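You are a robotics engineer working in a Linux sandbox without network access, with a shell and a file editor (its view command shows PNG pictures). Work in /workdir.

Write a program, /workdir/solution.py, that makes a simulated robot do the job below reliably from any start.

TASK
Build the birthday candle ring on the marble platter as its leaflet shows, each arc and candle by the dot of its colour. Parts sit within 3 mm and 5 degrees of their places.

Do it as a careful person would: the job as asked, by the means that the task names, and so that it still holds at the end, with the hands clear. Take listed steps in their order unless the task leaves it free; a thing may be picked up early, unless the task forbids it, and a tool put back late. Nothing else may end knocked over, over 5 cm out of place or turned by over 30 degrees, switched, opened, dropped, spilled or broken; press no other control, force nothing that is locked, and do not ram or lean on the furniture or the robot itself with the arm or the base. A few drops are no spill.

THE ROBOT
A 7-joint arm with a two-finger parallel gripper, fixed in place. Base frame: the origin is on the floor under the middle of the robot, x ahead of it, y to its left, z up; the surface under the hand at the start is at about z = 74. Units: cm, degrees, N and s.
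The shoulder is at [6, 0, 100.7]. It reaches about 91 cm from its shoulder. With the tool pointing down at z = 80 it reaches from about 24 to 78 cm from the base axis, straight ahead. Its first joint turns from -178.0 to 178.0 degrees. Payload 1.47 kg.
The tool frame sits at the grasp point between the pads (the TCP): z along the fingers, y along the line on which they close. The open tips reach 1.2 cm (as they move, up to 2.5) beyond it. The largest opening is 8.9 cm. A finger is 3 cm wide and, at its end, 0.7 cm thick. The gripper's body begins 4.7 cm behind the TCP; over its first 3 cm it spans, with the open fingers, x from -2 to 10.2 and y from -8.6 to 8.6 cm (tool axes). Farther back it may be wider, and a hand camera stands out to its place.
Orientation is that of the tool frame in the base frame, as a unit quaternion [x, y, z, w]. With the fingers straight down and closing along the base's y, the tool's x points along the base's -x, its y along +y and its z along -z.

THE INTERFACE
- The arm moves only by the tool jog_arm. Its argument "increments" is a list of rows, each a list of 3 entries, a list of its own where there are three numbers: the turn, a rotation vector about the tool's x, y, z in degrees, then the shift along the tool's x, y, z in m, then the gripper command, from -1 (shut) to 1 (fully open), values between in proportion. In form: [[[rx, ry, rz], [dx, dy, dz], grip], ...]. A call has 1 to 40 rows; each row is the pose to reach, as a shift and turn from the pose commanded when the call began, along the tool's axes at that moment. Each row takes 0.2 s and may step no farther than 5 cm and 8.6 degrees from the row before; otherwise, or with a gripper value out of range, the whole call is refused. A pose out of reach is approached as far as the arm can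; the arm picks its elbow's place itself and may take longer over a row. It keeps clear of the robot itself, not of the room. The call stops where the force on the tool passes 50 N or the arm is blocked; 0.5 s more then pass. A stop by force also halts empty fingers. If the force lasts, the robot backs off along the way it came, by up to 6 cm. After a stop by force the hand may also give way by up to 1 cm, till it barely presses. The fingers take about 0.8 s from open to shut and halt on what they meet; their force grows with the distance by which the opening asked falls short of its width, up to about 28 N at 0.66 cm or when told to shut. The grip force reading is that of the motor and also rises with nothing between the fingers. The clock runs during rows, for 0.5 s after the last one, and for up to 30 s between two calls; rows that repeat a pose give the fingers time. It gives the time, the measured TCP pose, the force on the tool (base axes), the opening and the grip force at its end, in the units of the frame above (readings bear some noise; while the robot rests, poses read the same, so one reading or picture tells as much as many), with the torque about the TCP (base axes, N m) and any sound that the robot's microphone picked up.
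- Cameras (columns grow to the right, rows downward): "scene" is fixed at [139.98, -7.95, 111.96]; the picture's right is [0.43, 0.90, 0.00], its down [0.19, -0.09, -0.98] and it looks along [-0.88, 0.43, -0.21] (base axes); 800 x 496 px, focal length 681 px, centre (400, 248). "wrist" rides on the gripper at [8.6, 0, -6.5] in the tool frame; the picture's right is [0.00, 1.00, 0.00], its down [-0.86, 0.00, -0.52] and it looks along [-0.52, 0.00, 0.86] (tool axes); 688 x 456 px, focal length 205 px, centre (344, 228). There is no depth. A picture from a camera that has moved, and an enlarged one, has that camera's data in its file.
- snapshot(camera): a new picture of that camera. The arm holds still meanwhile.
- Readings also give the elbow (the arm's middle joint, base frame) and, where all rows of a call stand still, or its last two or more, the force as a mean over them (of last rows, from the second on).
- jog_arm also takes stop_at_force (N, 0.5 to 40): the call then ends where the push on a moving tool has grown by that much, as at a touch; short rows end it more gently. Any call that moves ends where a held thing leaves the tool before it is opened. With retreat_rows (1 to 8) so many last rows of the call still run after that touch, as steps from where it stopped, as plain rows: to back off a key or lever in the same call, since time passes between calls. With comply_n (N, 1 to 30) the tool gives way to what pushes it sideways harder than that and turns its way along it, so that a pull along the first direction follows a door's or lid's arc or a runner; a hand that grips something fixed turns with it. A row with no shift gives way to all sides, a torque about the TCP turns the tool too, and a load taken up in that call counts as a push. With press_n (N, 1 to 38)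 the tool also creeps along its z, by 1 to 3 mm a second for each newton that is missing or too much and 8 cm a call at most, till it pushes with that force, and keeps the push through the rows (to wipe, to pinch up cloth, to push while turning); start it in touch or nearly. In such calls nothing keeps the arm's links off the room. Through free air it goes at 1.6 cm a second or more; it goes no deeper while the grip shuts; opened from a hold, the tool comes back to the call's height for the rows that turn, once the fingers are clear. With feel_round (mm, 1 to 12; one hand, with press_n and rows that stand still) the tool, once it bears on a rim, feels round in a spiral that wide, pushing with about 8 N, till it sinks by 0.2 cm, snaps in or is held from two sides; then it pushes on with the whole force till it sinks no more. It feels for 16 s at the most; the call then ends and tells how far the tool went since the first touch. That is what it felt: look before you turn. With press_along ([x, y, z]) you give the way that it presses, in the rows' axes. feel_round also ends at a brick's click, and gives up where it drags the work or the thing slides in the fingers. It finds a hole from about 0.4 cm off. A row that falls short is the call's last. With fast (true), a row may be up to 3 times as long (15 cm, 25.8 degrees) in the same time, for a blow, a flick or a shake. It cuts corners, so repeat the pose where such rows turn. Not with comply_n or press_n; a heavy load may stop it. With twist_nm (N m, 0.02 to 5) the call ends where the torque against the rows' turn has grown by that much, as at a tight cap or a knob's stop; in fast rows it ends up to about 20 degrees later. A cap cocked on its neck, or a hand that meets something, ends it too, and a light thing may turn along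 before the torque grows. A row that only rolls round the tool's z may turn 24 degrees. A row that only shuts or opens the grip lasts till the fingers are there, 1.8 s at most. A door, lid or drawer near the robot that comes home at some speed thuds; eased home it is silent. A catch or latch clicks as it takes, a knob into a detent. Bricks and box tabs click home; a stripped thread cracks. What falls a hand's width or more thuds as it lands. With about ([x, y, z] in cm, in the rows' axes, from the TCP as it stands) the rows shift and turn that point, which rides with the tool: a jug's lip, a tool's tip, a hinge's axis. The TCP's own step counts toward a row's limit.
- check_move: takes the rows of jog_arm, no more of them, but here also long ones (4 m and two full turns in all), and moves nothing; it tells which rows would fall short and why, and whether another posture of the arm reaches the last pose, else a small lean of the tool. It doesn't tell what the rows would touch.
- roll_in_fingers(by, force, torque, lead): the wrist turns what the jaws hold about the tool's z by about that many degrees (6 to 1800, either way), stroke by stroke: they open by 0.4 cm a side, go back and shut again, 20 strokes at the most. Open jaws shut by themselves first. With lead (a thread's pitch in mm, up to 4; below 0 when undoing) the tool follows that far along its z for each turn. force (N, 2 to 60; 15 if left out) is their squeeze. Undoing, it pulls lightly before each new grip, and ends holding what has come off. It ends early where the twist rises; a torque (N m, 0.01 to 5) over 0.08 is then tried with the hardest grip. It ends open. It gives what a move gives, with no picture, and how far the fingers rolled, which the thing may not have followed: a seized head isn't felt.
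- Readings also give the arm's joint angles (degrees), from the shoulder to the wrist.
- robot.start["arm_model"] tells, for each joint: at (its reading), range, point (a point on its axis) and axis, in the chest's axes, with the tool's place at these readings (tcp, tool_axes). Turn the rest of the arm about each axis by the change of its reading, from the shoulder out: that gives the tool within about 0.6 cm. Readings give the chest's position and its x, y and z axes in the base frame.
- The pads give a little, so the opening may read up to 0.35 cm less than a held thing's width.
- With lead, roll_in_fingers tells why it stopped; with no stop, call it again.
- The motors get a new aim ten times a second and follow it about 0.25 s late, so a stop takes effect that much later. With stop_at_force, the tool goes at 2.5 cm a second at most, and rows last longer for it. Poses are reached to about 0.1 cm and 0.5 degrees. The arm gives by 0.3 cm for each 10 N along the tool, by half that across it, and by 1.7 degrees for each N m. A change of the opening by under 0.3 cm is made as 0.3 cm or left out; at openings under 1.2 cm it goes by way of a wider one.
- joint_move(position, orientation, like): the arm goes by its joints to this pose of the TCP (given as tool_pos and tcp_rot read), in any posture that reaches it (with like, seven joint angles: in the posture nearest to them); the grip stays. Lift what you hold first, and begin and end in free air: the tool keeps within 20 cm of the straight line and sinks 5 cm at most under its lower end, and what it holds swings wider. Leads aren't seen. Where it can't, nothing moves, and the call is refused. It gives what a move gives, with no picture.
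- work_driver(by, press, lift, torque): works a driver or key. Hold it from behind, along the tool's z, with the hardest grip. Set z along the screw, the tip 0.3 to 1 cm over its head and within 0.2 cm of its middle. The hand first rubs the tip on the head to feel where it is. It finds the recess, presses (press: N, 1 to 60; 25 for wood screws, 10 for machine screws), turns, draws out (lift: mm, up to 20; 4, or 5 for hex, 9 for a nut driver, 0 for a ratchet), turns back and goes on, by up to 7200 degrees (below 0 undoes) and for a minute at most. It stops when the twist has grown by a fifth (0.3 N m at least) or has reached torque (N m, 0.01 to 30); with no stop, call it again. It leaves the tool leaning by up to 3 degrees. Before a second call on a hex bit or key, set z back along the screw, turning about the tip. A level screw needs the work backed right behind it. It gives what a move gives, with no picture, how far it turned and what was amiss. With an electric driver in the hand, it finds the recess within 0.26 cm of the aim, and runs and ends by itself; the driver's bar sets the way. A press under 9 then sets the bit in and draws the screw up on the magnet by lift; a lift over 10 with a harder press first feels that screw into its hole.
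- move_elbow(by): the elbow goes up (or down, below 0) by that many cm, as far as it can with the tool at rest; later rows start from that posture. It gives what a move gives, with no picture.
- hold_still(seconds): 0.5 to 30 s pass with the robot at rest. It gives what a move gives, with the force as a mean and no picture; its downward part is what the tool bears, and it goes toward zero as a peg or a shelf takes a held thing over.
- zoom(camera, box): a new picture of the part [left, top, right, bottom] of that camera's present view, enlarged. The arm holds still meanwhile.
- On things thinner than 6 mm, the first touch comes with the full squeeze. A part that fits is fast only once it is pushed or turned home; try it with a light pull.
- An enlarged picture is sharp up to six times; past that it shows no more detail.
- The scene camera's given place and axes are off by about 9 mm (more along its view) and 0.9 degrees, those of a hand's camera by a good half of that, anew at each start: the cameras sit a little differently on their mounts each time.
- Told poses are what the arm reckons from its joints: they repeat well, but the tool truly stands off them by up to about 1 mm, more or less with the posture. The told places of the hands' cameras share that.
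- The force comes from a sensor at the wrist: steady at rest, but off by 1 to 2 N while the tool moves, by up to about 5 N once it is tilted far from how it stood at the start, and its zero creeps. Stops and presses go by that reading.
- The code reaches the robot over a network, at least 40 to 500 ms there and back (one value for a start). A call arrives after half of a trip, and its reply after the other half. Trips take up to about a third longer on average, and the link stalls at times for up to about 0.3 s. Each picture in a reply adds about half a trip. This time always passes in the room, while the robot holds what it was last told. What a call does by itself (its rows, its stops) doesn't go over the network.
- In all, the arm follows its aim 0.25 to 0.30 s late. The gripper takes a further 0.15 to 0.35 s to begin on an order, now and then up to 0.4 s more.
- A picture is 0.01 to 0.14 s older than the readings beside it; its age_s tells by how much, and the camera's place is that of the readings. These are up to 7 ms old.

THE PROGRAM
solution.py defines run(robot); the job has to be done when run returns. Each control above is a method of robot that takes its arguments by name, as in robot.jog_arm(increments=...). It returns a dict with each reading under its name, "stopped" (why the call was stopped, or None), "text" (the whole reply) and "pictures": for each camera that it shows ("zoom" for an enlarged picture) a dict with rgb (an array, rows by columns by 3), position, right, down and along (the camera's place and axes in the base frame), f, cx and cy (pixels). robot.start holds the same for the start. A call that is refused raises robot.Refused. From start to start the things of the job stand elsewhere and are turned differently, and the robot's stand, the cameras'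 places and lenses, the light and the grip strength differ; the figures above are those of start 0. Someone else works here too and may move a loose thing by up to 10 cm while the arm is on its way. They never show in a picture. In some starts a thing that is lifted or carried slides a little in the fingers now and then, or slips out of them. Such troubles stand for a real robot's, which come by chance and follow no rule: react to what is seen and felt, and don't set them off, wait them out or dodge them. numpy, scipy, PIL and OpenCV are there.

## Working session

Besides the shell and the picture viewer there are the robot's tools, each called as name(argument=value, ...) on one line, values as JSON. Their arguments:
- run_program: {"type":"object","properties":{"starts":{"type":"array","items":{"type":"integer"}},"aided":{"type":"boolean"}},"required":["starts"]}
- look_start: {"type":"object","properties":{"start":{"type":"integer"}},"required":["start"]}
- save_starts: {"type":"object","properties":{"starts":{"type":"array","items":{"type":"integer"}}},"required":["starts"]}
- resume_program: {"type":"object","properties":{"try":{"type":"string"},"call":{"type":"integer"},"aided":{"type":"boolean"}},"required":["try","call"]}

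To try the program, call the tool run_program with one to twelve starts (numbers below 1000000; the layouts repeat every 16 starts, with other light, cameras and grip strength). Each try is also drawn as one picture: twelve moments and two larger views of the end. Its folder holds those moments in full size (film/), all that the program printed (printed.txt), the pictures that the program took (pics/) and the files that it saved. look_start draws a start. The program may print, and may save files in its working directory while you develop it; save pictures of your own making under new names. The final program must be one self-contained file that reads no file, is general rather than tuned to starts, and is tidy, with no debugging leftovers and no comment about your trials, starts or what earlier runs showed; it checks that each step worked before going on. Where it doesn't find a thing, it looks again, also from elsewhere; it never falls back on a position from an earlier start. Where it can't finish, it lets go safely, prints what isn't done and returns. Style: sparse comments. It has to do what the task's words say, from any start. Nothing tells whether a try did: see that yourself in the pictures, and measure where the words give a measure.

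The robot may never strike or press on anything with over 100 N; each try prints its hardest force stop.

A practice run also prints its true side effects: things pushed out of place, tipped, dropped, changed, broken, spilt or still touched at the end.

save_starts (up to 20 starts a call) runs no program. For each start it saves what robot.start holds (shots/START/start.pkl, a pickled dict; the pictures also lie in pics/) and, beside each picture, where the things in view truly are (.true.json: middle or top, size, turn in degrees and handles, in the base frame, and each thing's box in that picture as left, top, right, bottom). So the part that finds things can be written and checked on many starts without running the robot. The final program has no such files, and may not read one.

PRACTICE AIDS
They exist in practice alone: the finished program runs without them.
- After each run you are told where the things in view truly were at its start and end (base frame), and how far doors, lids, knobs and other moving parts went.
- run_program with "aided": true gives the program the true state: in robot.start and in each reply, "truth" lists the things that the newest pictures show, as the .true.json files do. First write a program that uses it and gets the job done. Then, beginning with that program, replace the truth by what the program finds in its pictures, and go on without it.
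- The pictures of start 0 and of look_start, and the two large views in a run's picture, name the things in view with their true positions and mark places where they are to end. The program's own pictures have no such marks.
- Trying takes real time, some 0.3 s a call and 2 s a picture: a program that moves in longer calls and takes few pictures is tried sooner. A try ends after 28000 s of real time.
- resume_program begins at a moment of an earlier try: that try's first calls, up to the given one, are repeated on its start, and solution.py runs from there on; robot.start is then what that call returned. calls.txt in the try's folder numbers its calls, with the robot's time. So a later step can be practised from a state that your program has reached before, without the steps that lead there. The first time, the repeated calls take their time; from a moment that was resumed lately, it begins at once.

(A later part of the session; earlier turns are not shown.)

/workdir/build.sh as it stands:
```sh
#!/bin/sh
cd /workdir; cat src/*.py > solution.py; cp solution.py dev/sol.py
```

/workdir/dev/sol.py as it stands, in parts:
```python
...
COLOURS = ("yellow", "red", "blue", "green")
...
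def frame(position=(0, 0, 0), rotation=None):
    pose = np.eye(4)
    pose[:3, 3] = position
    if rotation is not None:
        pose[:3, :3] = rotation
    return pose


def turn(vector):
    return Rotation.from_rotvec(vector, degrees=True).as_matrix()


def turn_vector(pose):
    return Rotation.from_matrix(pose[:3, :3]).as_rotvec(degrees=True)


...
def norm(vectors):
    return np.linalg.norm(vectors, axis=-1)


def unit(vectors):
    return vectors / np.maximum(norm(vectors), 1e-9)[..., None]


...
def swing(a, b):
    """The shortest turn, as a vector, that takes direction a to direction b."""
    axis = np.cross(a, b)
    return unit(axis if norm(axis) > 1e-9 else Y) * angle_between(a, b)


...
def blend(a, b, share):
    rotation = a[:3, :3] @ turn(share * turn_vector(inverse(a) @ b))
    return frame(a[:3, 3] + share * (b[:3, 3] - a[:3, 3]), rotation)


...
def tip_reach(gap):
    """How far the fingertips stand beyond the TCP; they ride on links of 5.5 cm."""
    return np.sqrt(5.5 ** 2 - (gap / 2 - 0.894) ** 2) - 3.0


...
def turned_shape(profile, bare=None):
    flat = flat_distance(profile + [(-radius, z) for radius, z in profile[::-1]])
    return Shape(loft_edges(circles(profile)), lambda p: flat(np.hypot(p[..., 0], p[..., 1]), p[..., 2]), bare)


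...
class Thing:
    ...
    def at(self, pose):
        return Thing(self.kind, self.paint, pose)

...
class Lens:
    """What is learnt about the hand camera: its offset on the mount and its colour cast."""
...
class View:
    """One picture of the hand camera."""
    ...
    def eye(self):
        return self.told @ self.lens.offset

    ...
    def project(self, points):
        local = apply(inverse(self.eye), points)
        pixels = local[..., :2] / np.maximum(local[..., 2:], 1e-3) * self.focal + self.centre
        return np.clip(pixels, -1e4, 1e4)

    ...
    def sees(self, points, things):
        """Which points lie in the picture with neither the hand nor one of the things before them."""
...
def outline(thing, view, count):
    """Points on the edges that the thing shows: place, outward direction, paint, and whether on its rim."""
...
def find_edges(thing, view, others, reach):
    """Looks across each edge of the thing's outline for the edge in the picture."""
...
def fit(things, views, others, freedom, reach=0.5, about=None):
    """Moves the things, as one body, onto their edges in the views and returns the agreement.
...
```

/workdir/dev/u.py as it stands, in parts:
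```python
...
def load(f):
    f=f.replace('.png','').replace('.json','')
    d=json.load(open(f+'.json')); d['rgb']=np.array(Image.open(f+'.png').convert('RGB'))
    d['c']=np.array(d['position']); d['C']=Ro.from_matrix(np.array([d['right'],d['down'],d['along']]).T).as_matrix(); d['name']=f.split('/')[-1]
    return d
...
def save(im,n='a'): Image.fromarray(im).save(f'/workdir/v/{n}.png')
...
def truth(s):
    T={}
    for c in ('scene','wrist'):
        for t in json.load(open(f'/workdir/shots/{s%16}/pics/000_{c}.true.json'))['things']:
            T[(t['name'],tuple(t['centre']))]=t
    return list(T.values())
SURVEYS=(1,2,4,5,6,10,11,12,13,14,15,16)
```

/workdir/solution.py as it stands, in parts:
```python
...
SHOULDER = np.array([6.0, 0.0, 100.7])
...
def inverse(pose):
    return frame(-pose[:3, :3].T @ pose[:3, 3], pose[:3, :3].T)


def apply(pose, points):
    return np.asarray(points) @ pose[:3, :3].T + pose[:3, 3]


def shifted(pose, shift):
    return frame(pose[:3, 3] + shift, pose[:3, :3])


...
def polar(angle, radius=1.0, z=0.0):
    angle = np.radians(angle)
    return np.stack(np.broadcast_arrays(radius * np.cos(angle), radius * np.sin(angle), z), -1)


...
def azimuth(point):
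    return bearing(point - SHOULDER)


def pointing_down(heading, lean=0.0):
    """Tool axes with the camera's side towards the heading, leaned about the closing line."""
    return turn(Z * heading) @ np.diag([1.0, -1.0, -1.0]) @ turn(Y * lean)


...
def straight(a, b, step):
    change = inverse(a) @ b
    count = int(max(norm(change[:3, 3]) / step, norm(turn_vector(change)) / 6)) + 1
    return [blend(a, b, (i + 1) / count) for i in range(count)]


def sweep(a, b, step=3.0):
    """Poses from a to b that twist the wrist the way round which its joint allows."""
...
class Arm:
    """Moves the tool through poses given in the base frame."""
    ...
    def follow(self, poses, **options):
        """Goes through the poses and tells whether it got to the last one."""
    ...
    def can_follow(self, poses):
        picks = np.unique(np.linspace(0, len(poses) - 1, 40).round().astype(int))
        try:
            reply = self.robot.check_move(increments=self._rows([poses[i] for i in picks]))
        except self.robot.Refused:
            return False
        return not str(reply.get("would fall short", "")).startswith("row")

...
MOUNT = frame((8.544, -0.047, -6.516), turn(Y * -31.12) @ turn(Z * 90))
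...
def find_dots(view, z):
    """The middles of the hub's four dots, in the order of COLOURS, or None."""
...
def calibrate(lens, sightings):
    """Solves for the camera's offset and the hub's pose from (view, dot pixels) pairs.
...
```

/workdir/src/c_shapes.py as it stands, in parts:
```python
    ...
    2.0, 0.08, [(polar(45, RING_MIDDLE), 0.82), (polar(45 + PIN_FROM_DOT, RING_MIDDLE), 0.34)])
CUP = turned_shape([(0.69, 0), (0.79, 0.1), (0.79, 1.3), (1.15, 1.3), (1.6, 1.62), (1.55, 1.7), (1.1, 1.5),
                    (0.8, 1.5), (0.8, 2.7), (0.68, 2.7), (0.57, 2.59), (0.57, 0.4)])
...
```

```bash
cd /workdir && ls runs/004_start3/pics/*.png | xargs -n1 basename | tr '\n' ' '; ls runs/004_start3 runs/004_start3/pics/*true* | head -20; python3 -c "
import sys; sys.path.insert(0,'dev')
from u import *
for t in truth(3): print(t)
" | cut -c1-220
```

```text
000_scene.png 000_wrist.png 026_wrist.png 035_wrist.png 036_zoom.png 037_zoom.png 042_zoom.png 051_wrist.png 060_wrist.png 061_zoom.png 062_zoom.png 067_zoom.png 076_wrist.png 085_wrist.png 086_zoom.png 087_zoom.png 092_zoom.png 100_wrist.png 109_wrist.png 110_zoom.png 111_zoom.png 116_zoom.png 124_wrist.png 131_zoom.png 134_zoom.png 139_wrist.png 140_zoom.png 141_zoom.png 146_zoom.png 154_wrist.png 161_zoom.png 163_zoom.png 169_wrist.png 170_zoom.png 171_zoom.png 175_zoom.png 183_wrist.png 190_zoom.png 192_zoom.png 198_wrist.png 199_zoom.png 200_zoom.png 204_zoom.png 212_wrist.png 218_zoom.png 221_zoom.png 226_wrist.png 227_zoom.png 228_zoom.png 233_zoom.png 237_zoom.png 238_zoom.png runs/004_start3:
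calls.txt
film
film.png
pics
printed.txt
solution.py
{'name': 'round marble platter', 'centre': [17.4, 49.2, 75.7], 'size': [21.6, 21.6, 3.4], 'yaw': -1.0, 'tilt': 0, 'foot_top_z': [74.0, 77.4], 'box': [289, 80, 421, 218]}
{'name': 'red wooden arc', 'centre': [-7.2, 47.9, 75.0], 'size': [11.1, 9.8, 2.0], 'yaw': 57.0, 'tilt': 0, 'foot_top_z': [74.0, 76.0], 'box': [345, 0, 371, 18]}
{'name': 'brass candle cup', 'centre': [23.9, 32.7, 75.4], 'size': [3.2, 3.0, 2.7], 'yaw': -5.0, 'tilt': 0, 'foot_top_z': [74.0, 76.7], 'box': [254, 188, 272, 204]}
{'name': 'red candle', 'centre': [40.3, 38.3, 80.0], 'size': [1.2, 1.2, 10.8], 'yaw': 0.0, 'tilt': 0, 'foot_top_z': [74.6, 85.4], 'box': [292, 264, 305, 301]}
{'name': 'yellow wooden arc', 'centre': [-3.2, 31.8, 75.0], 'size': [11.1, 9.8, 2.0], 'yaw': 42.0, 'tilt': 0, 'foot_top_z': [74.0, 76.0], 'box': [198, 0, 246, 60]}
{'name': 'brass candle cup', 'centre': [45.0, 44.1, 75.4], 'size': [3.2, 3.0, 2.7], 'yaw': -127.0, 'tilt': 0, 'foot_top_z': [74.0, 76.7], 'box': [324, 275, 336, 287]}
{'name': 'yellow candle', 'centre': [40.3, 47.5, 80.0], 'size': [1.2, 1.2, 10.8], 'yaw': 0.0, 'tilt': 0, 'foot_top_z': [74.6, 85.4], 'box': [340, 264, 347, 302]}
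{'name': 'green wooden arc', 'centre': [-5.6, 56.4, 75.0], 'size': [11.1, 9.8, 2.0], 'yaw': 43.0, 'tilt': 0, 'foot_top_z': [74.0, 76.0], 'box': [395, 0, 440, 37]}
{'name': 'brass candle cup', 'centre': [44.9, 26.6, 75.4], 'size': [3.2, 3.0, 2.7], 'yaw': 59.0, 'tilt': 0, 'foot_top_z': [74.0, 76.7], 'box': [248, 273, 262, 286]}
{'name': 'green candle', 'centre': [40.3, 33.7, 80.0], 'size': [1.2, 1.2, 10.8], 'yaw': 0.0, 'tilt': 0, 'foot_top_z': [74.6, 85.4], 'box': [267, 264, 284, 301]}
{'name': 'blue wooden arc', 'centre': [-7.1, 39.0, 75.0], 'size': [11.1, 9.8, 2.0], 'yaw': 43.0, 'tilt': 0, 'foot_top_z': [74.0, 76.0], 'box': [268, 0, 291, 21]}
{'name': 'brass candle cup', 'centre': [32.8, 60.2, 75.4], 'size': [3.2, 3.0, 2.7], 'yaw': -31.0, 'tilt': 0, 'foot_top_z': [74.0, 76.7], 'box': [398, 231, 414, 245]}
{'name': 'blue candle', 'centre': [40.3, 42.9, 80.0], 'size': [1.2, 1.2, 10.8], 'yaw': 0.0, 'tilt': 0, 'foot_top_z': [74.6, 85.4], 'box': [316, 264, 326, 302]}
{'name': 'toadstool stem', 'centre': [35.0, 26.4, 76.9], 'size': [2.8, 2.8, 5.9], 'yaw': -118.0, 'tilt': 0, 'foot_top_z': [74.0, 79.9], 'box': [231, 239, 250, 260]}
{'name': 'toadstool hat', 'centre': [9.8, 32.3, 75.2], 'size': [5.0, 5.0, 2.4], 'yaw': 66.0, 'tilt': 0, 'foot_top_z': [74.0, 76.4], 'box': [226, 86, 262, 124]}
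{'name': 'candle rack', 'centre': [37.5, 43.0, 75.0], 'size': [10.4, 25.0, 2.0], 'yaw': 0.0, 'tilt': 0, 'foot_top_z': [74.0, 76.0], 'box': [260, 231, 383, 275]}ls: cannot access 'runs/004_start3/pics/*true*': No such file or directory
```

```bash
cd /workdir/dev && cat > w.py <<'E'
from u import load,glob,truth,SURVEYS,np,save
from sol import *
import pickle,time
def lens3():
    m=np.load('/workdir/dev/cal3.npy'); L=Lens(); L.offset=frame(m[:3],turn(np.degrees(m[3:6]))); return L
def draw(view,things,size=400,pad=1.25,others=(),centre=None,edges=0):
    t=things[0] if centre is None else centre
    px=view.project(t.skin); lo,hi=px.min(0),px.max(0); c=(lo+hi)/2; h=(hi-lo).max()/2*pad; k=size/2/h
    M=np.array([[k,0,size/2-k*c[0]],[0,k,size/2-k*c[1]]])
    im=cv2.warpAffine(view.rgb,M,(size,size),flags=cv2.INTER_CUBIC)
    for t in things:
        p,o,_,rim=outline(t,view,300); seen=view.sees(p,[x for x in list(others)+list(things) if x is not t])
        for q,r,s in zip(view.project(p),rim,seen):
            if s: cv2.circle(im,tuple(np.round((M@[*q,1])*8).astype(int).tolist()),6,(0,255,255) if r else (255,0,255),-1,cv2.LINE_AA,3)
    return im
def sheet(ims,cols,n='a'):
    ims=list(ims)
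    while len(ims)%cols: ims.append(ims[0]*0)
    save(np.vstack([np.hstack(ims[i:i+cols]) for i in range(0,len(ims),cols)]),n)
def true_thing(t):
    n=t['name']; c=np.array(t['centre']); R=turn(Z*t['yaw'])
    if 'arc' in n: return Thing('arc',n.split()[0],frame(c-R@[4.25,4.9,1],R))
    if 'rack' in n: return Thing('rack','wood',frame(c-Z,R))
    if 'cup' in n: return Thing('cup','yellow',frame([*c[:2],t['foot_top_z'][0]],R))
    if 'candle' in n: return Thing('candle',n.split()[0],frame([*c[:2],t['foot_top_z'][0]],R))
    if 'stem' in n: return Thing('stem','cream',frame([*c[:2],t['foot_top_z'][0]],R))
    if 'hat' in n: return Thing('hat','red',frame([*c[:2],t['foot_top_z'][0]],R))
    if 'platter' in n: return Thing('hub','wood',frame([*c[:2],74],R))
E
cat > t3.py <<'E'
from w import *
import sys
L=lens3(); TT=[x for x in map(true_thing,truth(3)) if x]
ims=[]
for run,ns,kind in (('004',(131,134),'stem'),('004',(161,163),'hat'),('004',(190,192),'cup'),('004',(218,221),'candle'),('003',(47,49),'hat'),('003',(53,55),'cup')):
    V=[View(load(f'../runs/{run}_start3/pics/{n:03d}_zoom'),L,8.88) for n in ns]
    t=min([t for t in TT if t.kind==kind],key=lambda t:sum(norm(v.project(t.middle)-v.size/2) for v in V)); t=t.at(t.pose.copy()); p0=t.pose.copy()
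    t0=time.time(); a=fit([t],V,[],(1,1,.01,.01,.01,.01)); print(kind,round(a,2),t.pose[:3,3]-p0[:3,3],round(time.time()-t0,2))
    ims+=[draw(v,[t],450) for v in V]
sheet(ims,4)
E
python3 t3.py
```

```text
stem 0.0 [0. 0. 0.] 0.0
hat 0.0 [0. 0. 0.] 0.0
cup 0.0 [0. 0. 0.] 0.0
candle 0.0 [0. 0. 0.] 0.0
hat 0.67 [-0.08   0.1    0.001] 0.08
cup 0.82 [-0.046  0.067  0.001] 0.07
```

View /workdir/v/a.png

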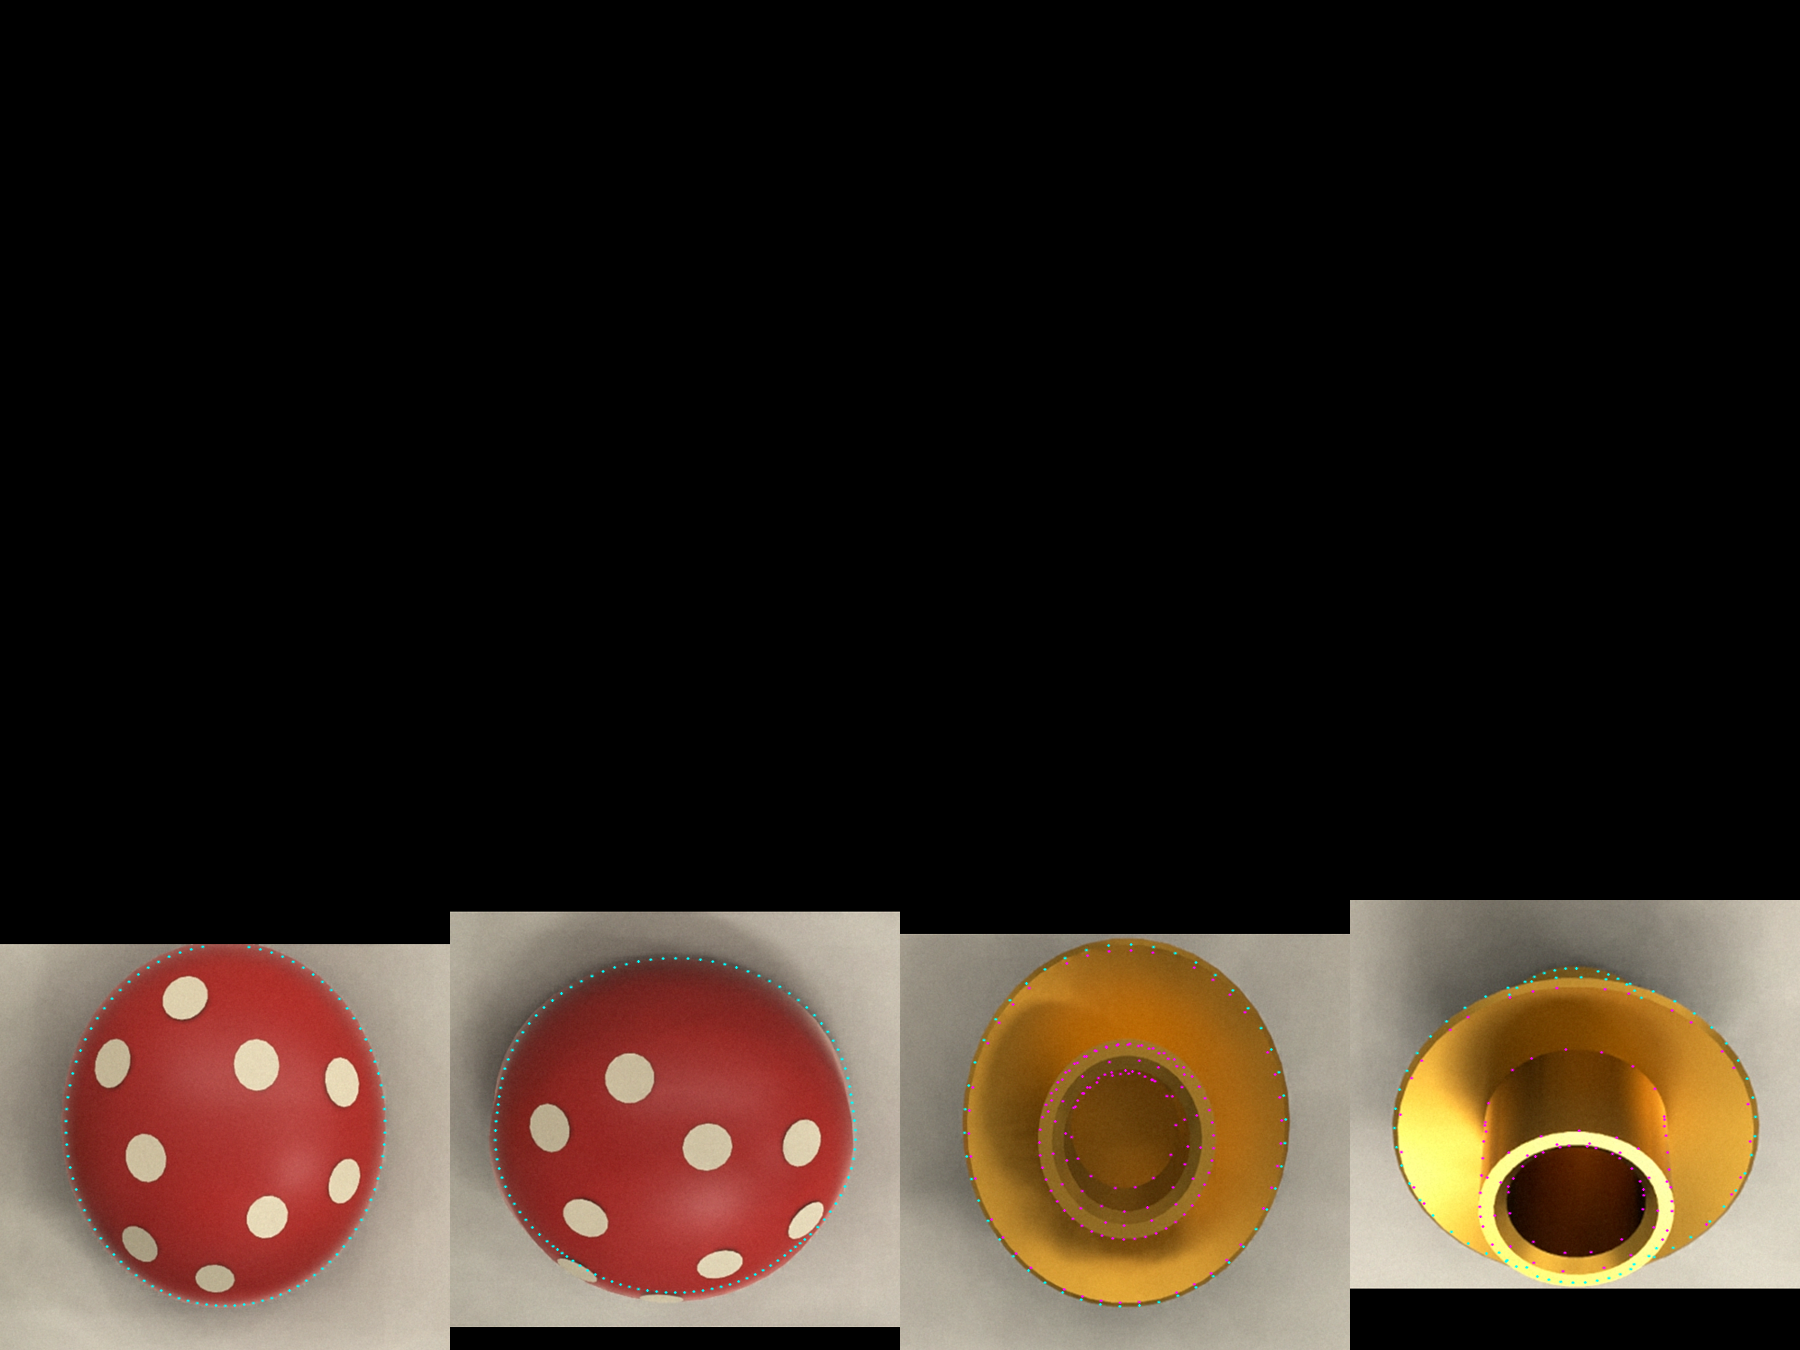

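```bash
cd /workdir && cat > dev/collect.py <<'E'
def run(robot):
    import pickle
    arm=Arm(robot); lens=Lens(); TR=robot.start['truth']
    P=np.array([t for t in TR if 'platter' in t['name']][0]['centre']); P[2]=77.2
    def go(eye,h,lean):
        R=pointing_down(h,lean); T=frame(eye-R@MOUNT[:3,3],R)
        up=lambda p:shifted(p,Z*max(0,92-p[2,3]))
        path=straight(arm.aim,up(arm.aim),3)+sweep(up(arm.aim),up(T))+straight(up(T),T,2)
        return arm.can_follow(path) and arm.follow(path)
    def zoom(P,rad):
        q=apply(inverse(arm.pose@MOUNT@lens.offset),P); u,v=205.2*q[:2]/q[2]+[344,228]; h=205.2*rad/q[2]*norm(q)/q[2]
        return robot.zoom(camera='wrist',box=[int(x) for x in (max(0,u-h),max(0,v-h),min(688,u+h),min(456,v+h))])['pictures']['zoom']
    az=azimuth(P); S=[]
    for h,b,up,lean in ((0,0,24,25),(100,8,21,0),(90,18,17,-15),(-100,8,21,0),(-90,18,17,-15),(0,9,16,0)):
        if not go(P+polar(az+h,b,up),az+h,lean): print('no',h); continue
        v=View(zoom(P,8),lens,arm.gap); d=find_dots(v,77.2)
        if d is not None: S.append((v,v.project(d)))
    hub,q,e=calibrate(lens,S); print(np.round(e,3))
    out=dict(cal=[(v.told,v.rgb,v.focal,v.centre) for v,_ in S],offset=lens.offset,hub=hub,q=q,parts=[])
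    for name in ('stem','hat','cup','green candle','red wooden'):
        c=[t for t in TR if name in t['name']]
        t=min(c,key=lambda t:norm(np.array(t['centre'])-SHOULDER)-t['tilt']); c=np.array(t['centre']); az=azimuth(c); pics=[]
        tall=t['size'][2]>8
        for h,b,up,lean in ((0,2,17,20),(70,12,14,-10),(-70,12,14,-10),(0,17,12,-25),(-120,8,16,0)):
            if go(c+polar(az+h,b,up+4*tall+(4 if norm(c[:2]-[t for t in TR if 'rack' in t['name']][0]['centre'][:2])<22 and not tall else 0)),az+h,lean):
                pics.append(dict(zoom(c,max(t['size'])/2+1)))
        out['parts'].append((t,pics))
    pickle.dump(out,open('d.pkl','wb'))
E
cat src/*.py dev/collect.py > solution.py
```

```text
(no output)
```

run_program(starts=[3], aided=true)

```text
start 3: the program ran to its end; ended at 130 s after 79 calls; force stops 0; side effects: none; picture: runs/006_start3/film.png
truly, at the start (base frame, cm): round marble platter middle [17.4, 49.2, 75.7], turned -1.0 degrees; red wooden arc middle [-7.2, 47.9, 75.0], turned 57.0 degrees; brass candle cup middle [23.9, 32.7, 75.4], turned -5.0 degrees; red candle middle [40.3, 38.3, 80.0], turned 0.0 degrees; yellow wooden arc middle [-3.2, 31.8, 75.0], turned 42.0 degrees; brass candle cup middle [45.0, 44.1, 75.4], turned -127.0 degrees; yellow candle middle [40.3, 47.5, 80.0], turned 0.0 degrees; green wooden arc middle [-5.6, 56.4, 75.0], turned 43.0 degrees; brass candle cup middle [44.9, 26.6, 75.4], turned 59.0 degrees; green candle middle [40.3, 33.7, 80.0], turned 0.0 degrees; blue wooden arc middle [-7.1, 39.0, 75.0], turned 43.0 degrees; brass candle cup middle [32.8, 60.2, 75.4], turned -31.0 degrees; blue candle middle [40.3, 42.9, 80.0], turned 0.0 degrees; toadstool stem middle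 [35.0, 26.4, 76.9], turned -118.0 degrees; toadstool hat middle [9.8, 32.3, 75.2], turned 66.0 degrees; candle rack middle [37.5, 43.0, 75.0], turned 0.0 degrees
truly, at the end (base frame, cm): round marble platter middle [17.4, 49.2, 75.7], turned -1.0 degrees; red wooden arc middle [-7.2, 47.9, 75.0], turned 57.0 degrees; brass candle cup middle [23.9, 32.7, 75.4], turned -5.0 degrees; red candle middle [40.3, 38.3, 80.0], turned 0.0 degrees; yellow wooden arc middle [-3.2, 31.8, 75.0], turned 42.0 degrees; brass candle cup middle [45.0, 44.1, 75.4], turned -127.0 degrees; yellow candle middle [40.3, 47.5, 80.0], turned 0.0 degrees; green wooden arc middle [-5.6, 56.4, 75.0], turned 43.0 degrees; brass candle cup middle [44.9, 26.6, 75.4], turned 59.0 degrees; green candle middle [40.3, 33.7, 80.0], turned 0.0 degrees; blue wooden arc middle [-7.1, 39.0, 75.0], turned 43.0 degrees; brass candle cup middle [32.8, 60.2, 75.4], turned -31.0 degrees; blue candle middle [40.3, 42.9, 80.0], turned 0.0 degrees; toadstool stem middle [35.0, 26.4, 76.9], turned -118.0 degrees; toadstool hat middle [9.8, 32.3, 75.2], turned 66.0 degrees; candle rack middle [37.5, 43.0, 75.0], turned 0.0 degrees
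no -100
no -90
[0.007 0.005 0.013 0.009]
```

```bash
cd /workdir/dev && cat > t4.py <<'E'
from w import *
D=pickle.load(open('../runs/006_start3/d.pkl','rb')); L=Lens(); L.offset=D['offset']; print(D['hub'][:3,3],L.offset[:3,3],turn_vector(L.offset),lens3().offset[:3,3],turn_vector(lens3().offset))
TT=[x for x in map(true_thing,truth(3)) if x]; rack=[t for t in TT if t.kind=='rack']
ims=[]
for t,pics in D['parts']:
    V=[View(p,L,8.88) for p in pics]; t=true_thing(t); p0=t.pose.copy()
    a=fit([t],V,rack,(1,1,1,3,3,3 if t.kind=='arc' else .01)); print(t.kind,len(V),round(a,2),t.pose[:3,3]-p0[:3,3],turn_vector(t.pose@inverse(p0)))
    ims+=[draw(v,[t],330,1.12,rack) for v in V]+[np.zeros((330,330,3),np.uint8)]*(5-len(V))
sheet(ims,5)
E
python3 t4.py
```

```text
[17.333 49.325 77.202] [-0.18  -0.289  0.838] [0.552 0.064 0.17 ] [-0.207 -0.215  0.729] [ 0.568  0.119 -0.091]
stem 5 0.87 [0.03  0.016 0.015] [-0.104 -0.413  0.   ]
hat 5 0.73 [0.016 0.117 0.067] [-1.033  2.203  0.   ]
cup 5 0.58 [0.16  0.101 0.099] [ 0.183 -1.181  0.   ]
candle 5 0.59 [-0.034  0.011 -0.014] [-0.479 -0.164 -0.   ]
arc 0 0.0 [0. 0. 0.] [0. 0. 0.]
```

View /workdir/v/a.png

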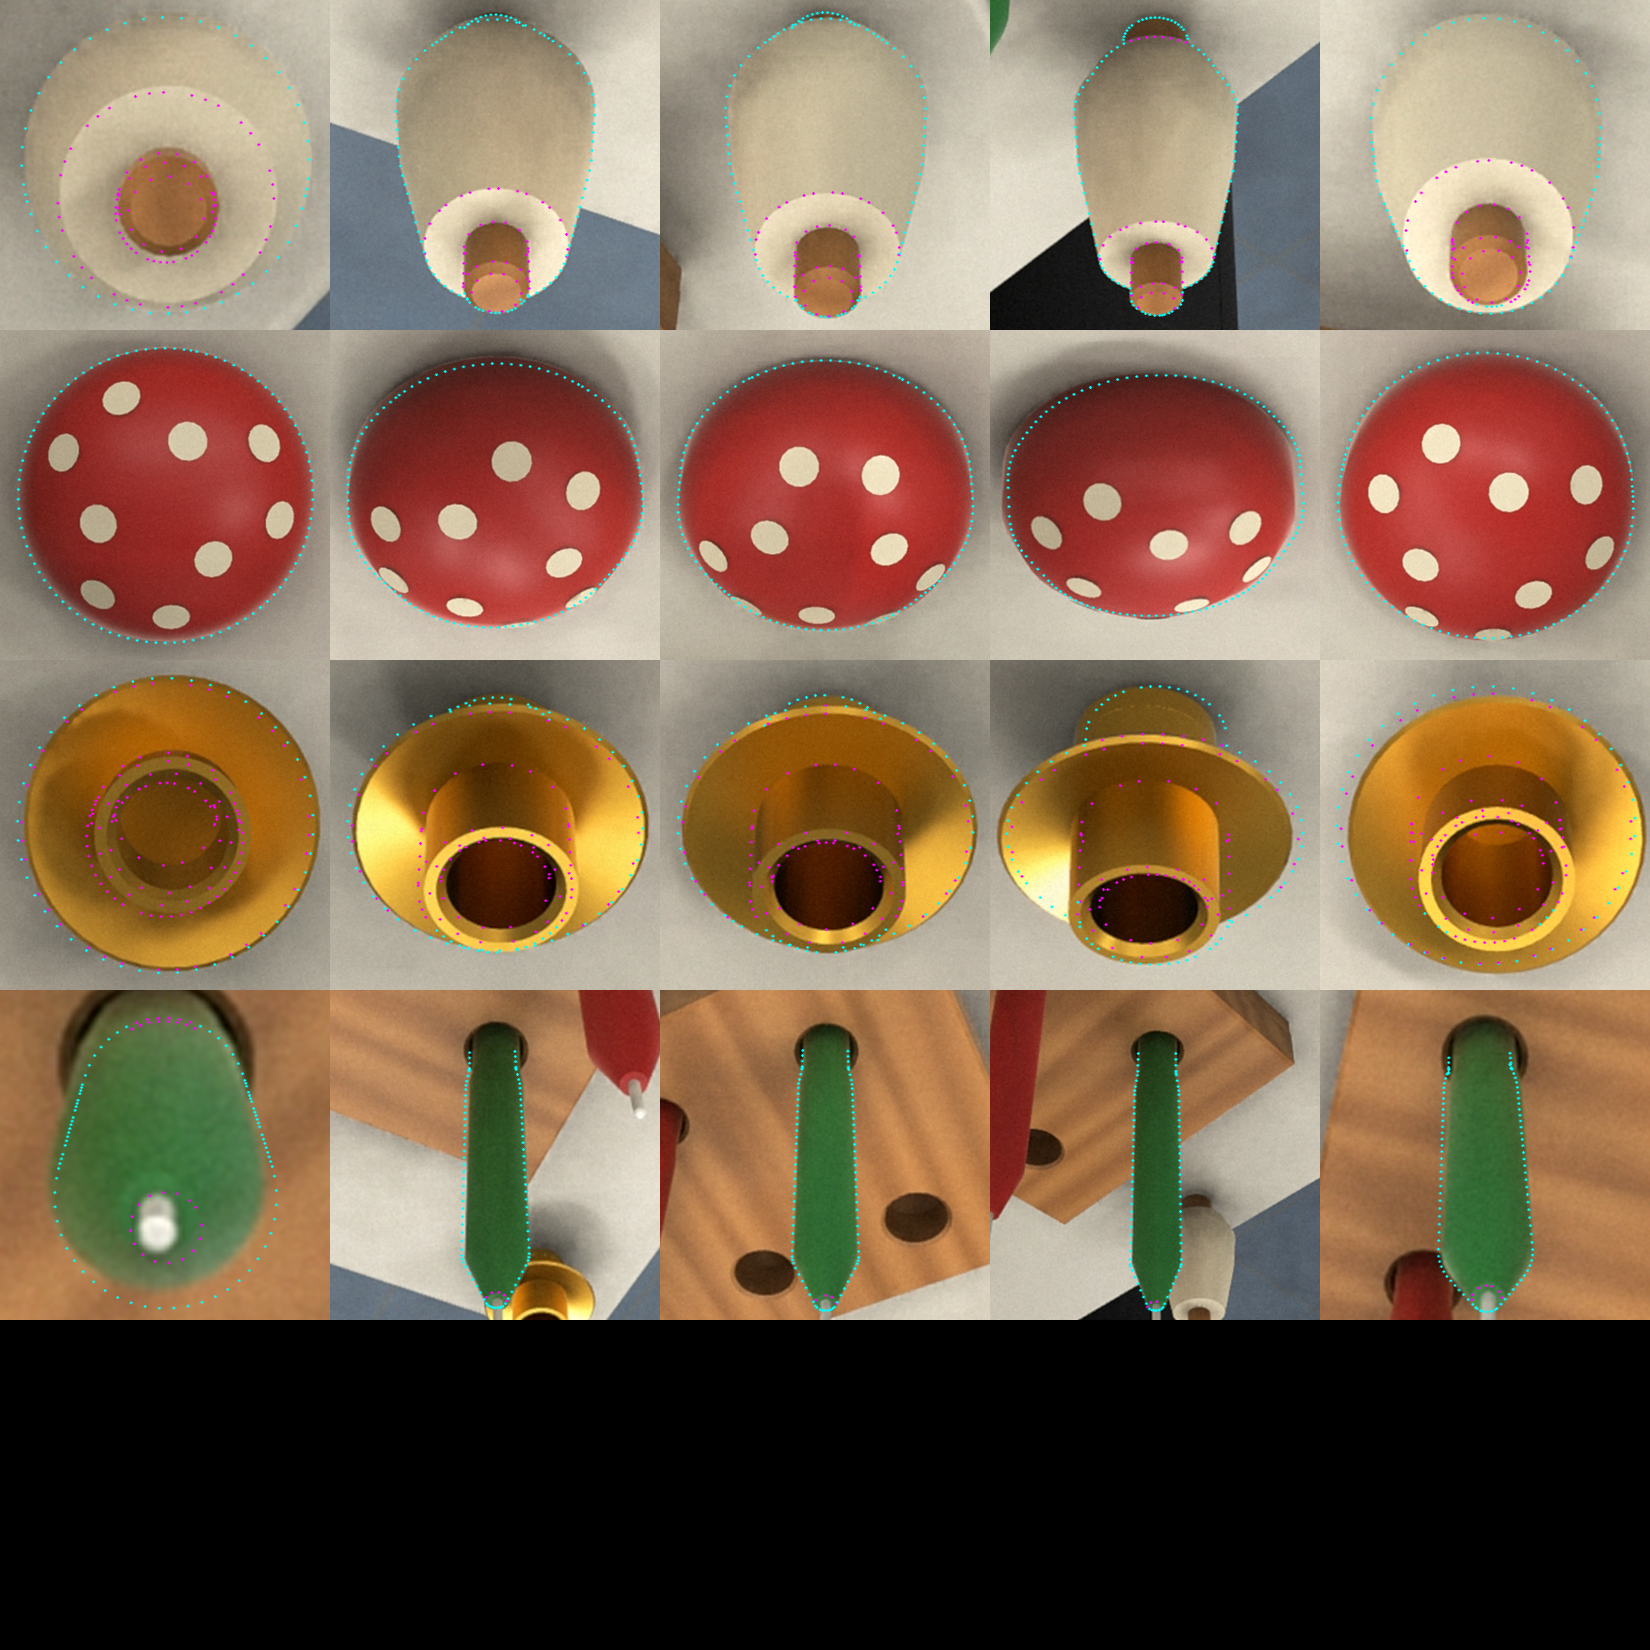

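```bash
cd /workdir/dev && cat > t5.py <<'E'
from w import *
import sol
D=pickle.load(open('../runs/006_start3/d.pkl','rb')); L=Lens(); L.offset=blend(D['offset'],lens3().offset,.5)
TT=[x for x in map(true_thing,truth(3)) if x]; rack=[t for t in TT if t.kind=='rack']
PR={'cup':[(0.69, 0), (0.79, 0.1), (0.79, 1.3), (1.15, 1.3), (1.6, 1.62), (1.55, 1.7), (1.1, 1.5),(0.8, 1.5), (0.8, 2.7), (0.68, 2.7), (0.57, 2.59), (0.57, 0.4)],
'stem':[(0.48, 0), (0.58, 0.1), (0.58, 1.1), (1.05, 1.1), (1.4, 1.9), (1.3, 3.0), (0.9, 5.0),(0.4, 5.0), (0.4, 5.8), (0.3, 5.9)],
'hat':[(2.35, 0), (2.5, 0.3), (2.45, 1.1), (2.0, 1.75), (1.1, 2.25), (0.2, 2.4)],
'candle':[(0.44, 0), (0.53, 0.1), (0.53, 2.3), (0.6, 3.0), (0.6, 8.8), (0.18, 10.0)]}
ims=[]
for t,pics in D['parts'][:4]:
    V=[View(p,L,8.88) for p in pics]; t=true_thing(t); pr=np.array(PR[t.kind]); pr0=pr.copy()
    fit([t],V,rack,(1,1,.01,.01,.01,.01)); each=[t.at(t.pose.copy()) for v in V]
    for it in range(6):
        sh=turned_shape([tuple(x) for x in pr],bare=(lambda p: np.hypot(p[:, 0], p[:, 1]) < 0.62) if t.kind=='stem' else None)
        A=[];b=[];n=len(pr)
        for k,(v,e) in enumerate(zip(V,each)):
            e.shape=sh; ray=unit(e.middle-v.eye[:3,3]); Rr=turn(swing(Z,ray))
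            fit([e],[v],rack,(.3,.3,.003,.01,.01,.01),.2,frame(e.middle,Rr))
            E=find_edges(e,v,rack,.08); p=apply(inverse(e.pose),E.points); o=E.outward@e.pose[:3,:3]
            q=np.c_[np.hypot(p[:,0],p[:,1]),p[:,2]]; oo=np.c_[(o[:,:2]*unit(p[:,:2])).sum(1),o[:,2]]
            d=pr[1:]-pr[:-1]; s=np.clip(((q[:,None]-pr[:-1])*d).sum(2)/(d*d).sum(1),0,1); i=norm(q[:,None]-pr[:-1]-s[...,None]*d).argmin(1); s=s[np.arange(len(q)),i]
            J=np.zeros((len(q),n+len(V),2)); J[np.arange(len(q)),i]=oo*(1-s)[:,None]; J[np.arange(len(q)),i+1]=oo*s[:,None]; J[:,n+k]=E.outward@Rr[:,:2]
            w=np.sqrt(E.weight)/(1+(E.offset/.035)**2); A.append(J.reshape(len(q),-1)*w[:,None]); b.append(E.offset*w)
        A=np.vstack(A); b=np.concatenate(b); lam=.4
        x0=np.r_[(pr-pr0).ravel(),np.zeros(2*len(V))]
        x=np.linalg.solve(A.T@A+lam*np.eye(A.shape[1]),A.T@b-lam*x0); pr+=x[:2*n].reshape(-1,2)
    print(t.kind,[tuple(np.round(x,3).tolist()) for x in pr],np.std(b))
    ims+=[draw(V[i],[each[i]],380,1.12,rack) for i in (1,3)]
sheet(ims,4)
E
python3 t5.py
```

```text
stem [(0.48, -0.0), (0.6, 0.1), (0.58, 1.1), (1.087, 1.093), (1.41, 1.829), (1.307, 3.005), (0.908, 5.024), (0.397, 5.031), (0.401, 5.822), (0.312, 5.921)] 0.005340571207695116
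hat [(2.393, 0.016), (2.467, 0.309), (2.462, 1.092), (2.09, 1.741), (1.1, 2.25), (0.2, 2.4)] 0.006583185818304751
cup [(0.69, -0.0), (0.81, 0.094), (0.791, 1.3), (1.15, 1.3), (1.609, 1.639), (1.573, 1.705), (1.1, 1.5), (0.809, 1.505), (0.808, 2.706), (0.68, 2.71), (0.578, 2.565), (0.573, 0.402)] 0.005483809074106494
candle [(0.44, 0.0), (0.518, 0.1), (0.535, 2.299), (0.607, 2.999), (0.571, 8.807), (0.195, 9.996)] 0.006991903473119582
```

View /workdir/v/a.png

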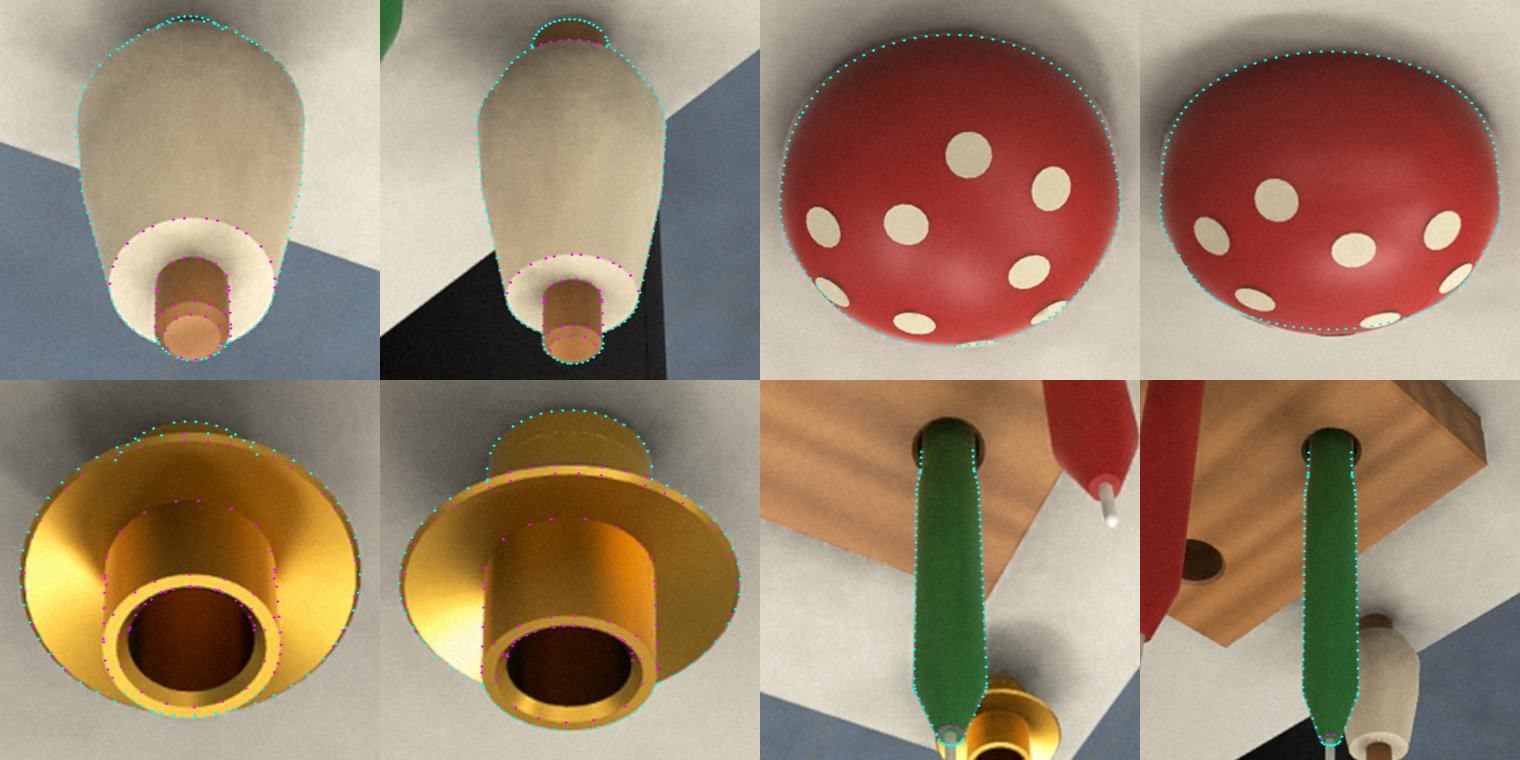

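```bash
cd /workdir && python3 - <<'E'
p='src/c_shapes.py'; s=open(p).read()
old=s[s.index("CUP = turned_shape"):s.index("WICK = ")]
new='''CUP = turned_shape([(0.7, 0), (0.8, 0.1), (0.79, 1.3), (1.15, 1.3), (1.6, 1.63), (1.56, 1.7), (1.1, 1.5),
                    (0.8, 1.5), (0.8, 2.7), (0.675, 2.7), (0.575, 2.57), (0.57, 0.4)])
STEM = turned_shape([(0.49, 0), (0.59, 0.1), (0.59, 1.1), (1.08, 1.1), (1.4, 1.82), (1.3, 3.0), (0.9, 5.0),
                     (0.4, 5.0), (0.4, 5.8), (0.31, 5.9)], bare=lambda p: np.hypot(p[:, 0], p[:, 1]) < 0.62)
HAT = turned_shape([(2.38, 0), (2.49, 0.3), (2.46, 1.1), (2.08, 1.75), (1.2, 2.25), (0.2, 2.4)])
CANDLE = turned_shape([(0.44, 0), (0.53, 0.1), (0.535, 2.3), (0.6, 3.0), (0.57, 8.8), (0.19, 10.0)])
'''
open(p,'w').write(s.replace(old,new))
E
./build.sh; cd dev; cat > t6.py <<'E'
from w import *
L=lens3(); ims=[]; rng=np.random.default_rng(0)
flip=np.diag([1.,-1,-1])
for n,kind,paint,gap,tips in ((61,'arc','red',4.35,1.28),(86,'arc','blue',4.35,1.28),(110,'arc','green',4.35,1.28),(140,'stem','cream',2.73,1.2),(170,'hat','red',4.92,.12),(199,'cup','yellow',1.6,1.8),(227,'candle','green',1.2,5.0)):
    V=[View(load(f'../runs/004_start3/pics/{n:03d}_zoom'),L,gap),View(load(f'../runs/004_start3/pics/{n-1:03d}_wrist'),L,gap)]; v=V[0]
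    c=[]
    for a in ((44,224) if kind=='arc' else (0,)):
      for paint in (COLOURS if kind=='candle' else [paint]):
        P=frame(Z*(tip_reach(gap)+tips),flip@turn(Z*a))@frame(-polar(46,7.62)*(kind=='arc'))
        t=Thing(kind,paint,v.tool@P); c.append((fit([t],V[:1],[],(.5,.1,.5,1,10,1),.5,v.tool),a,t,P))
    a,_,t,P=max(c,key=lambda x:x[0]); ref=inverse(v.tool)@t.pose
    d=ref@inverse(P); print(kind,round(a,2),d[:3,3],turn_vector(d))
    ims.append(draw(v,[t],380,1.2))
    for W in (V[:1],V[1:]):
      o=[]
      for k in range(8):
        u=t.at(v.tool@frame(rng.normal(size=3)*[.4,0,.4],turn(Y*rng.normal()*8))@ref); a=fit([u],W,[],(.5,.1,.5,1,10,1),1.2,v.tool); d=inverse(v.tool)@u.pose@inverse(ref)
        o.append(f'{a:.2f}/{norm(d[:3,3]):.2f}/{norm(turn_vector(d)):.1f}')
      print('   ',*o)
sheet(ims,4)
E
python3 t6.py
```

```text
arc 0.88 [-0.071 -0.053 -0.07 ] [0.097 0.148 0.964]
    0.87/0.01/0.1 0.87/0.01/0.1 0.86/0.01/0.2 0.89/0.02/0.2 0.87/0.01/0.2 0.86/0.01/0.2 0.89/0.01/0.1 0.86/0.01/0.2
    0.89/0.04/0.2 0.89/0.04/0.2 0.89/0.04/0.2 0.89/0.04/0.2 0.89/0.04/0.3 0.88/0.03/0.2 0.89/0.03/0.2 0.89/0.05/0.3
arc 0.81 [ 0.055 -0.067 -0.07 ] [0.173 0.016 0.042]
    0.82/0.00/0.0 0.82/0.01/0.1 0.85/0.01/0.1 0.81/0.01/0.1 0.82/0.01/0.1 0.79/0.01/0.1 0.81/0.01/0.1 0.81/0.01/0.1
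    0.77/0.02/0.2 0.78/0.02/0.1 0.77/0.02/0.2 0.77/0.03/0.3 0.79/0.02/0.1 0.78/0.02/0.1 0.78/0.02/0.1 0.76/0.02/0.3
arc 0.69 [ 0.017 -0.049 -0.089] [0.126 0.053 0.595]
    0.72/0.01/0.1 0.72/0.01/0.2 0.70/0.01/0.2 0.73/0.01/0.2 0.71/0.01/0.1 0.72/0.01/0.2 0.73/0.01/0.2 0.72/0.01/0.2
    0.81/0.04/0.2 0.81/0.04/0.2 0.81/0.05/0.3 0.81/0.04/0.2 0.82/0.03/0.2 0.81/0.05/0.2 0.81/0.03/0.2 0.82/0.03/0.2
stem 0.54 [-0.178 -0.057  0.165] [ 0.18  -1.387  0.002]
    0.51/0.35/6.0 0.51/0.18/4.9 0.63/0.37/3.1 0.43/0.29/10.1 0.38/0.41/12.9 0.64/0.20/2.7 0.40/0.38/14.7 0.45/0.34/7.5
    0.74/0.26/2.8 0.73/0.30/2.3 0.73/0.34/1.7 0.73/0.28/2.6 0.73/0.31/2.2 0.74/0.29/2.7 0.73/0.27/2.7 0.73/0.28/2.6
hat 0.69 [-0.106 -0.062  0.014] [-0.007  4.337 -0.003]
    0.65/0.06/1.3 0.66/0.01/0.4 0.67/0.01/0.4 0.51/2.42/13.4 0.66/0.01/0.5 0.64/0.06/0.9 0.67/0.01/0.2 0.66/0.09/0.8
    0.82/0.07/4.8 0.79/0.09/3.1 0.78/0.09/2.8 0.83/0.11/8.1 0.81/0.07/4.3 0.81/0.07/4.1 0.81/0.07/4.1 0.78/0.08/3.0
cup 0.77 [ 0.17  -0.037  0.198] [  0.123 -11.285   0.025]
    0.79/0.09/0.5 0.81/0.08/1.2 0.79/0.06/1.6 0.81/0.09/1.1 0.77/0.11/2.5 0.73/0.45/0.5 0.81/0.04/0.9 0.71/0.19/0.5
    0.56/0.39/0.8 0.59/0.32/11.7 0.67/0.51/3.8 0.68/0.10/2.5 0.55/0.15/2.1 0.71/0.36/1.7 0.75/0.36/10.0 0.60/0.30/11.3
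candle 0.87 [-0.02  -0.048 -0.016] [-0.118  0.445  0.002]
    0.83/0.18/1.5 0.82/0.32/0.1 0.85/0.13/0.3 0.88/0.33/2.8 0.83/0.59/4.6 0.80/0.63/6.1 0.83/0.16/1.5 0.85/0.17/1.1
    0.78/0.43/0.5 0.78/0.68/2.0 0.77/0.84/5.5 0.79/0.22/2.0 0.80/0.22/2.0 0.77/0.56/1.3 0.37/0.47/23.5 0.80/0.38/3.1
```

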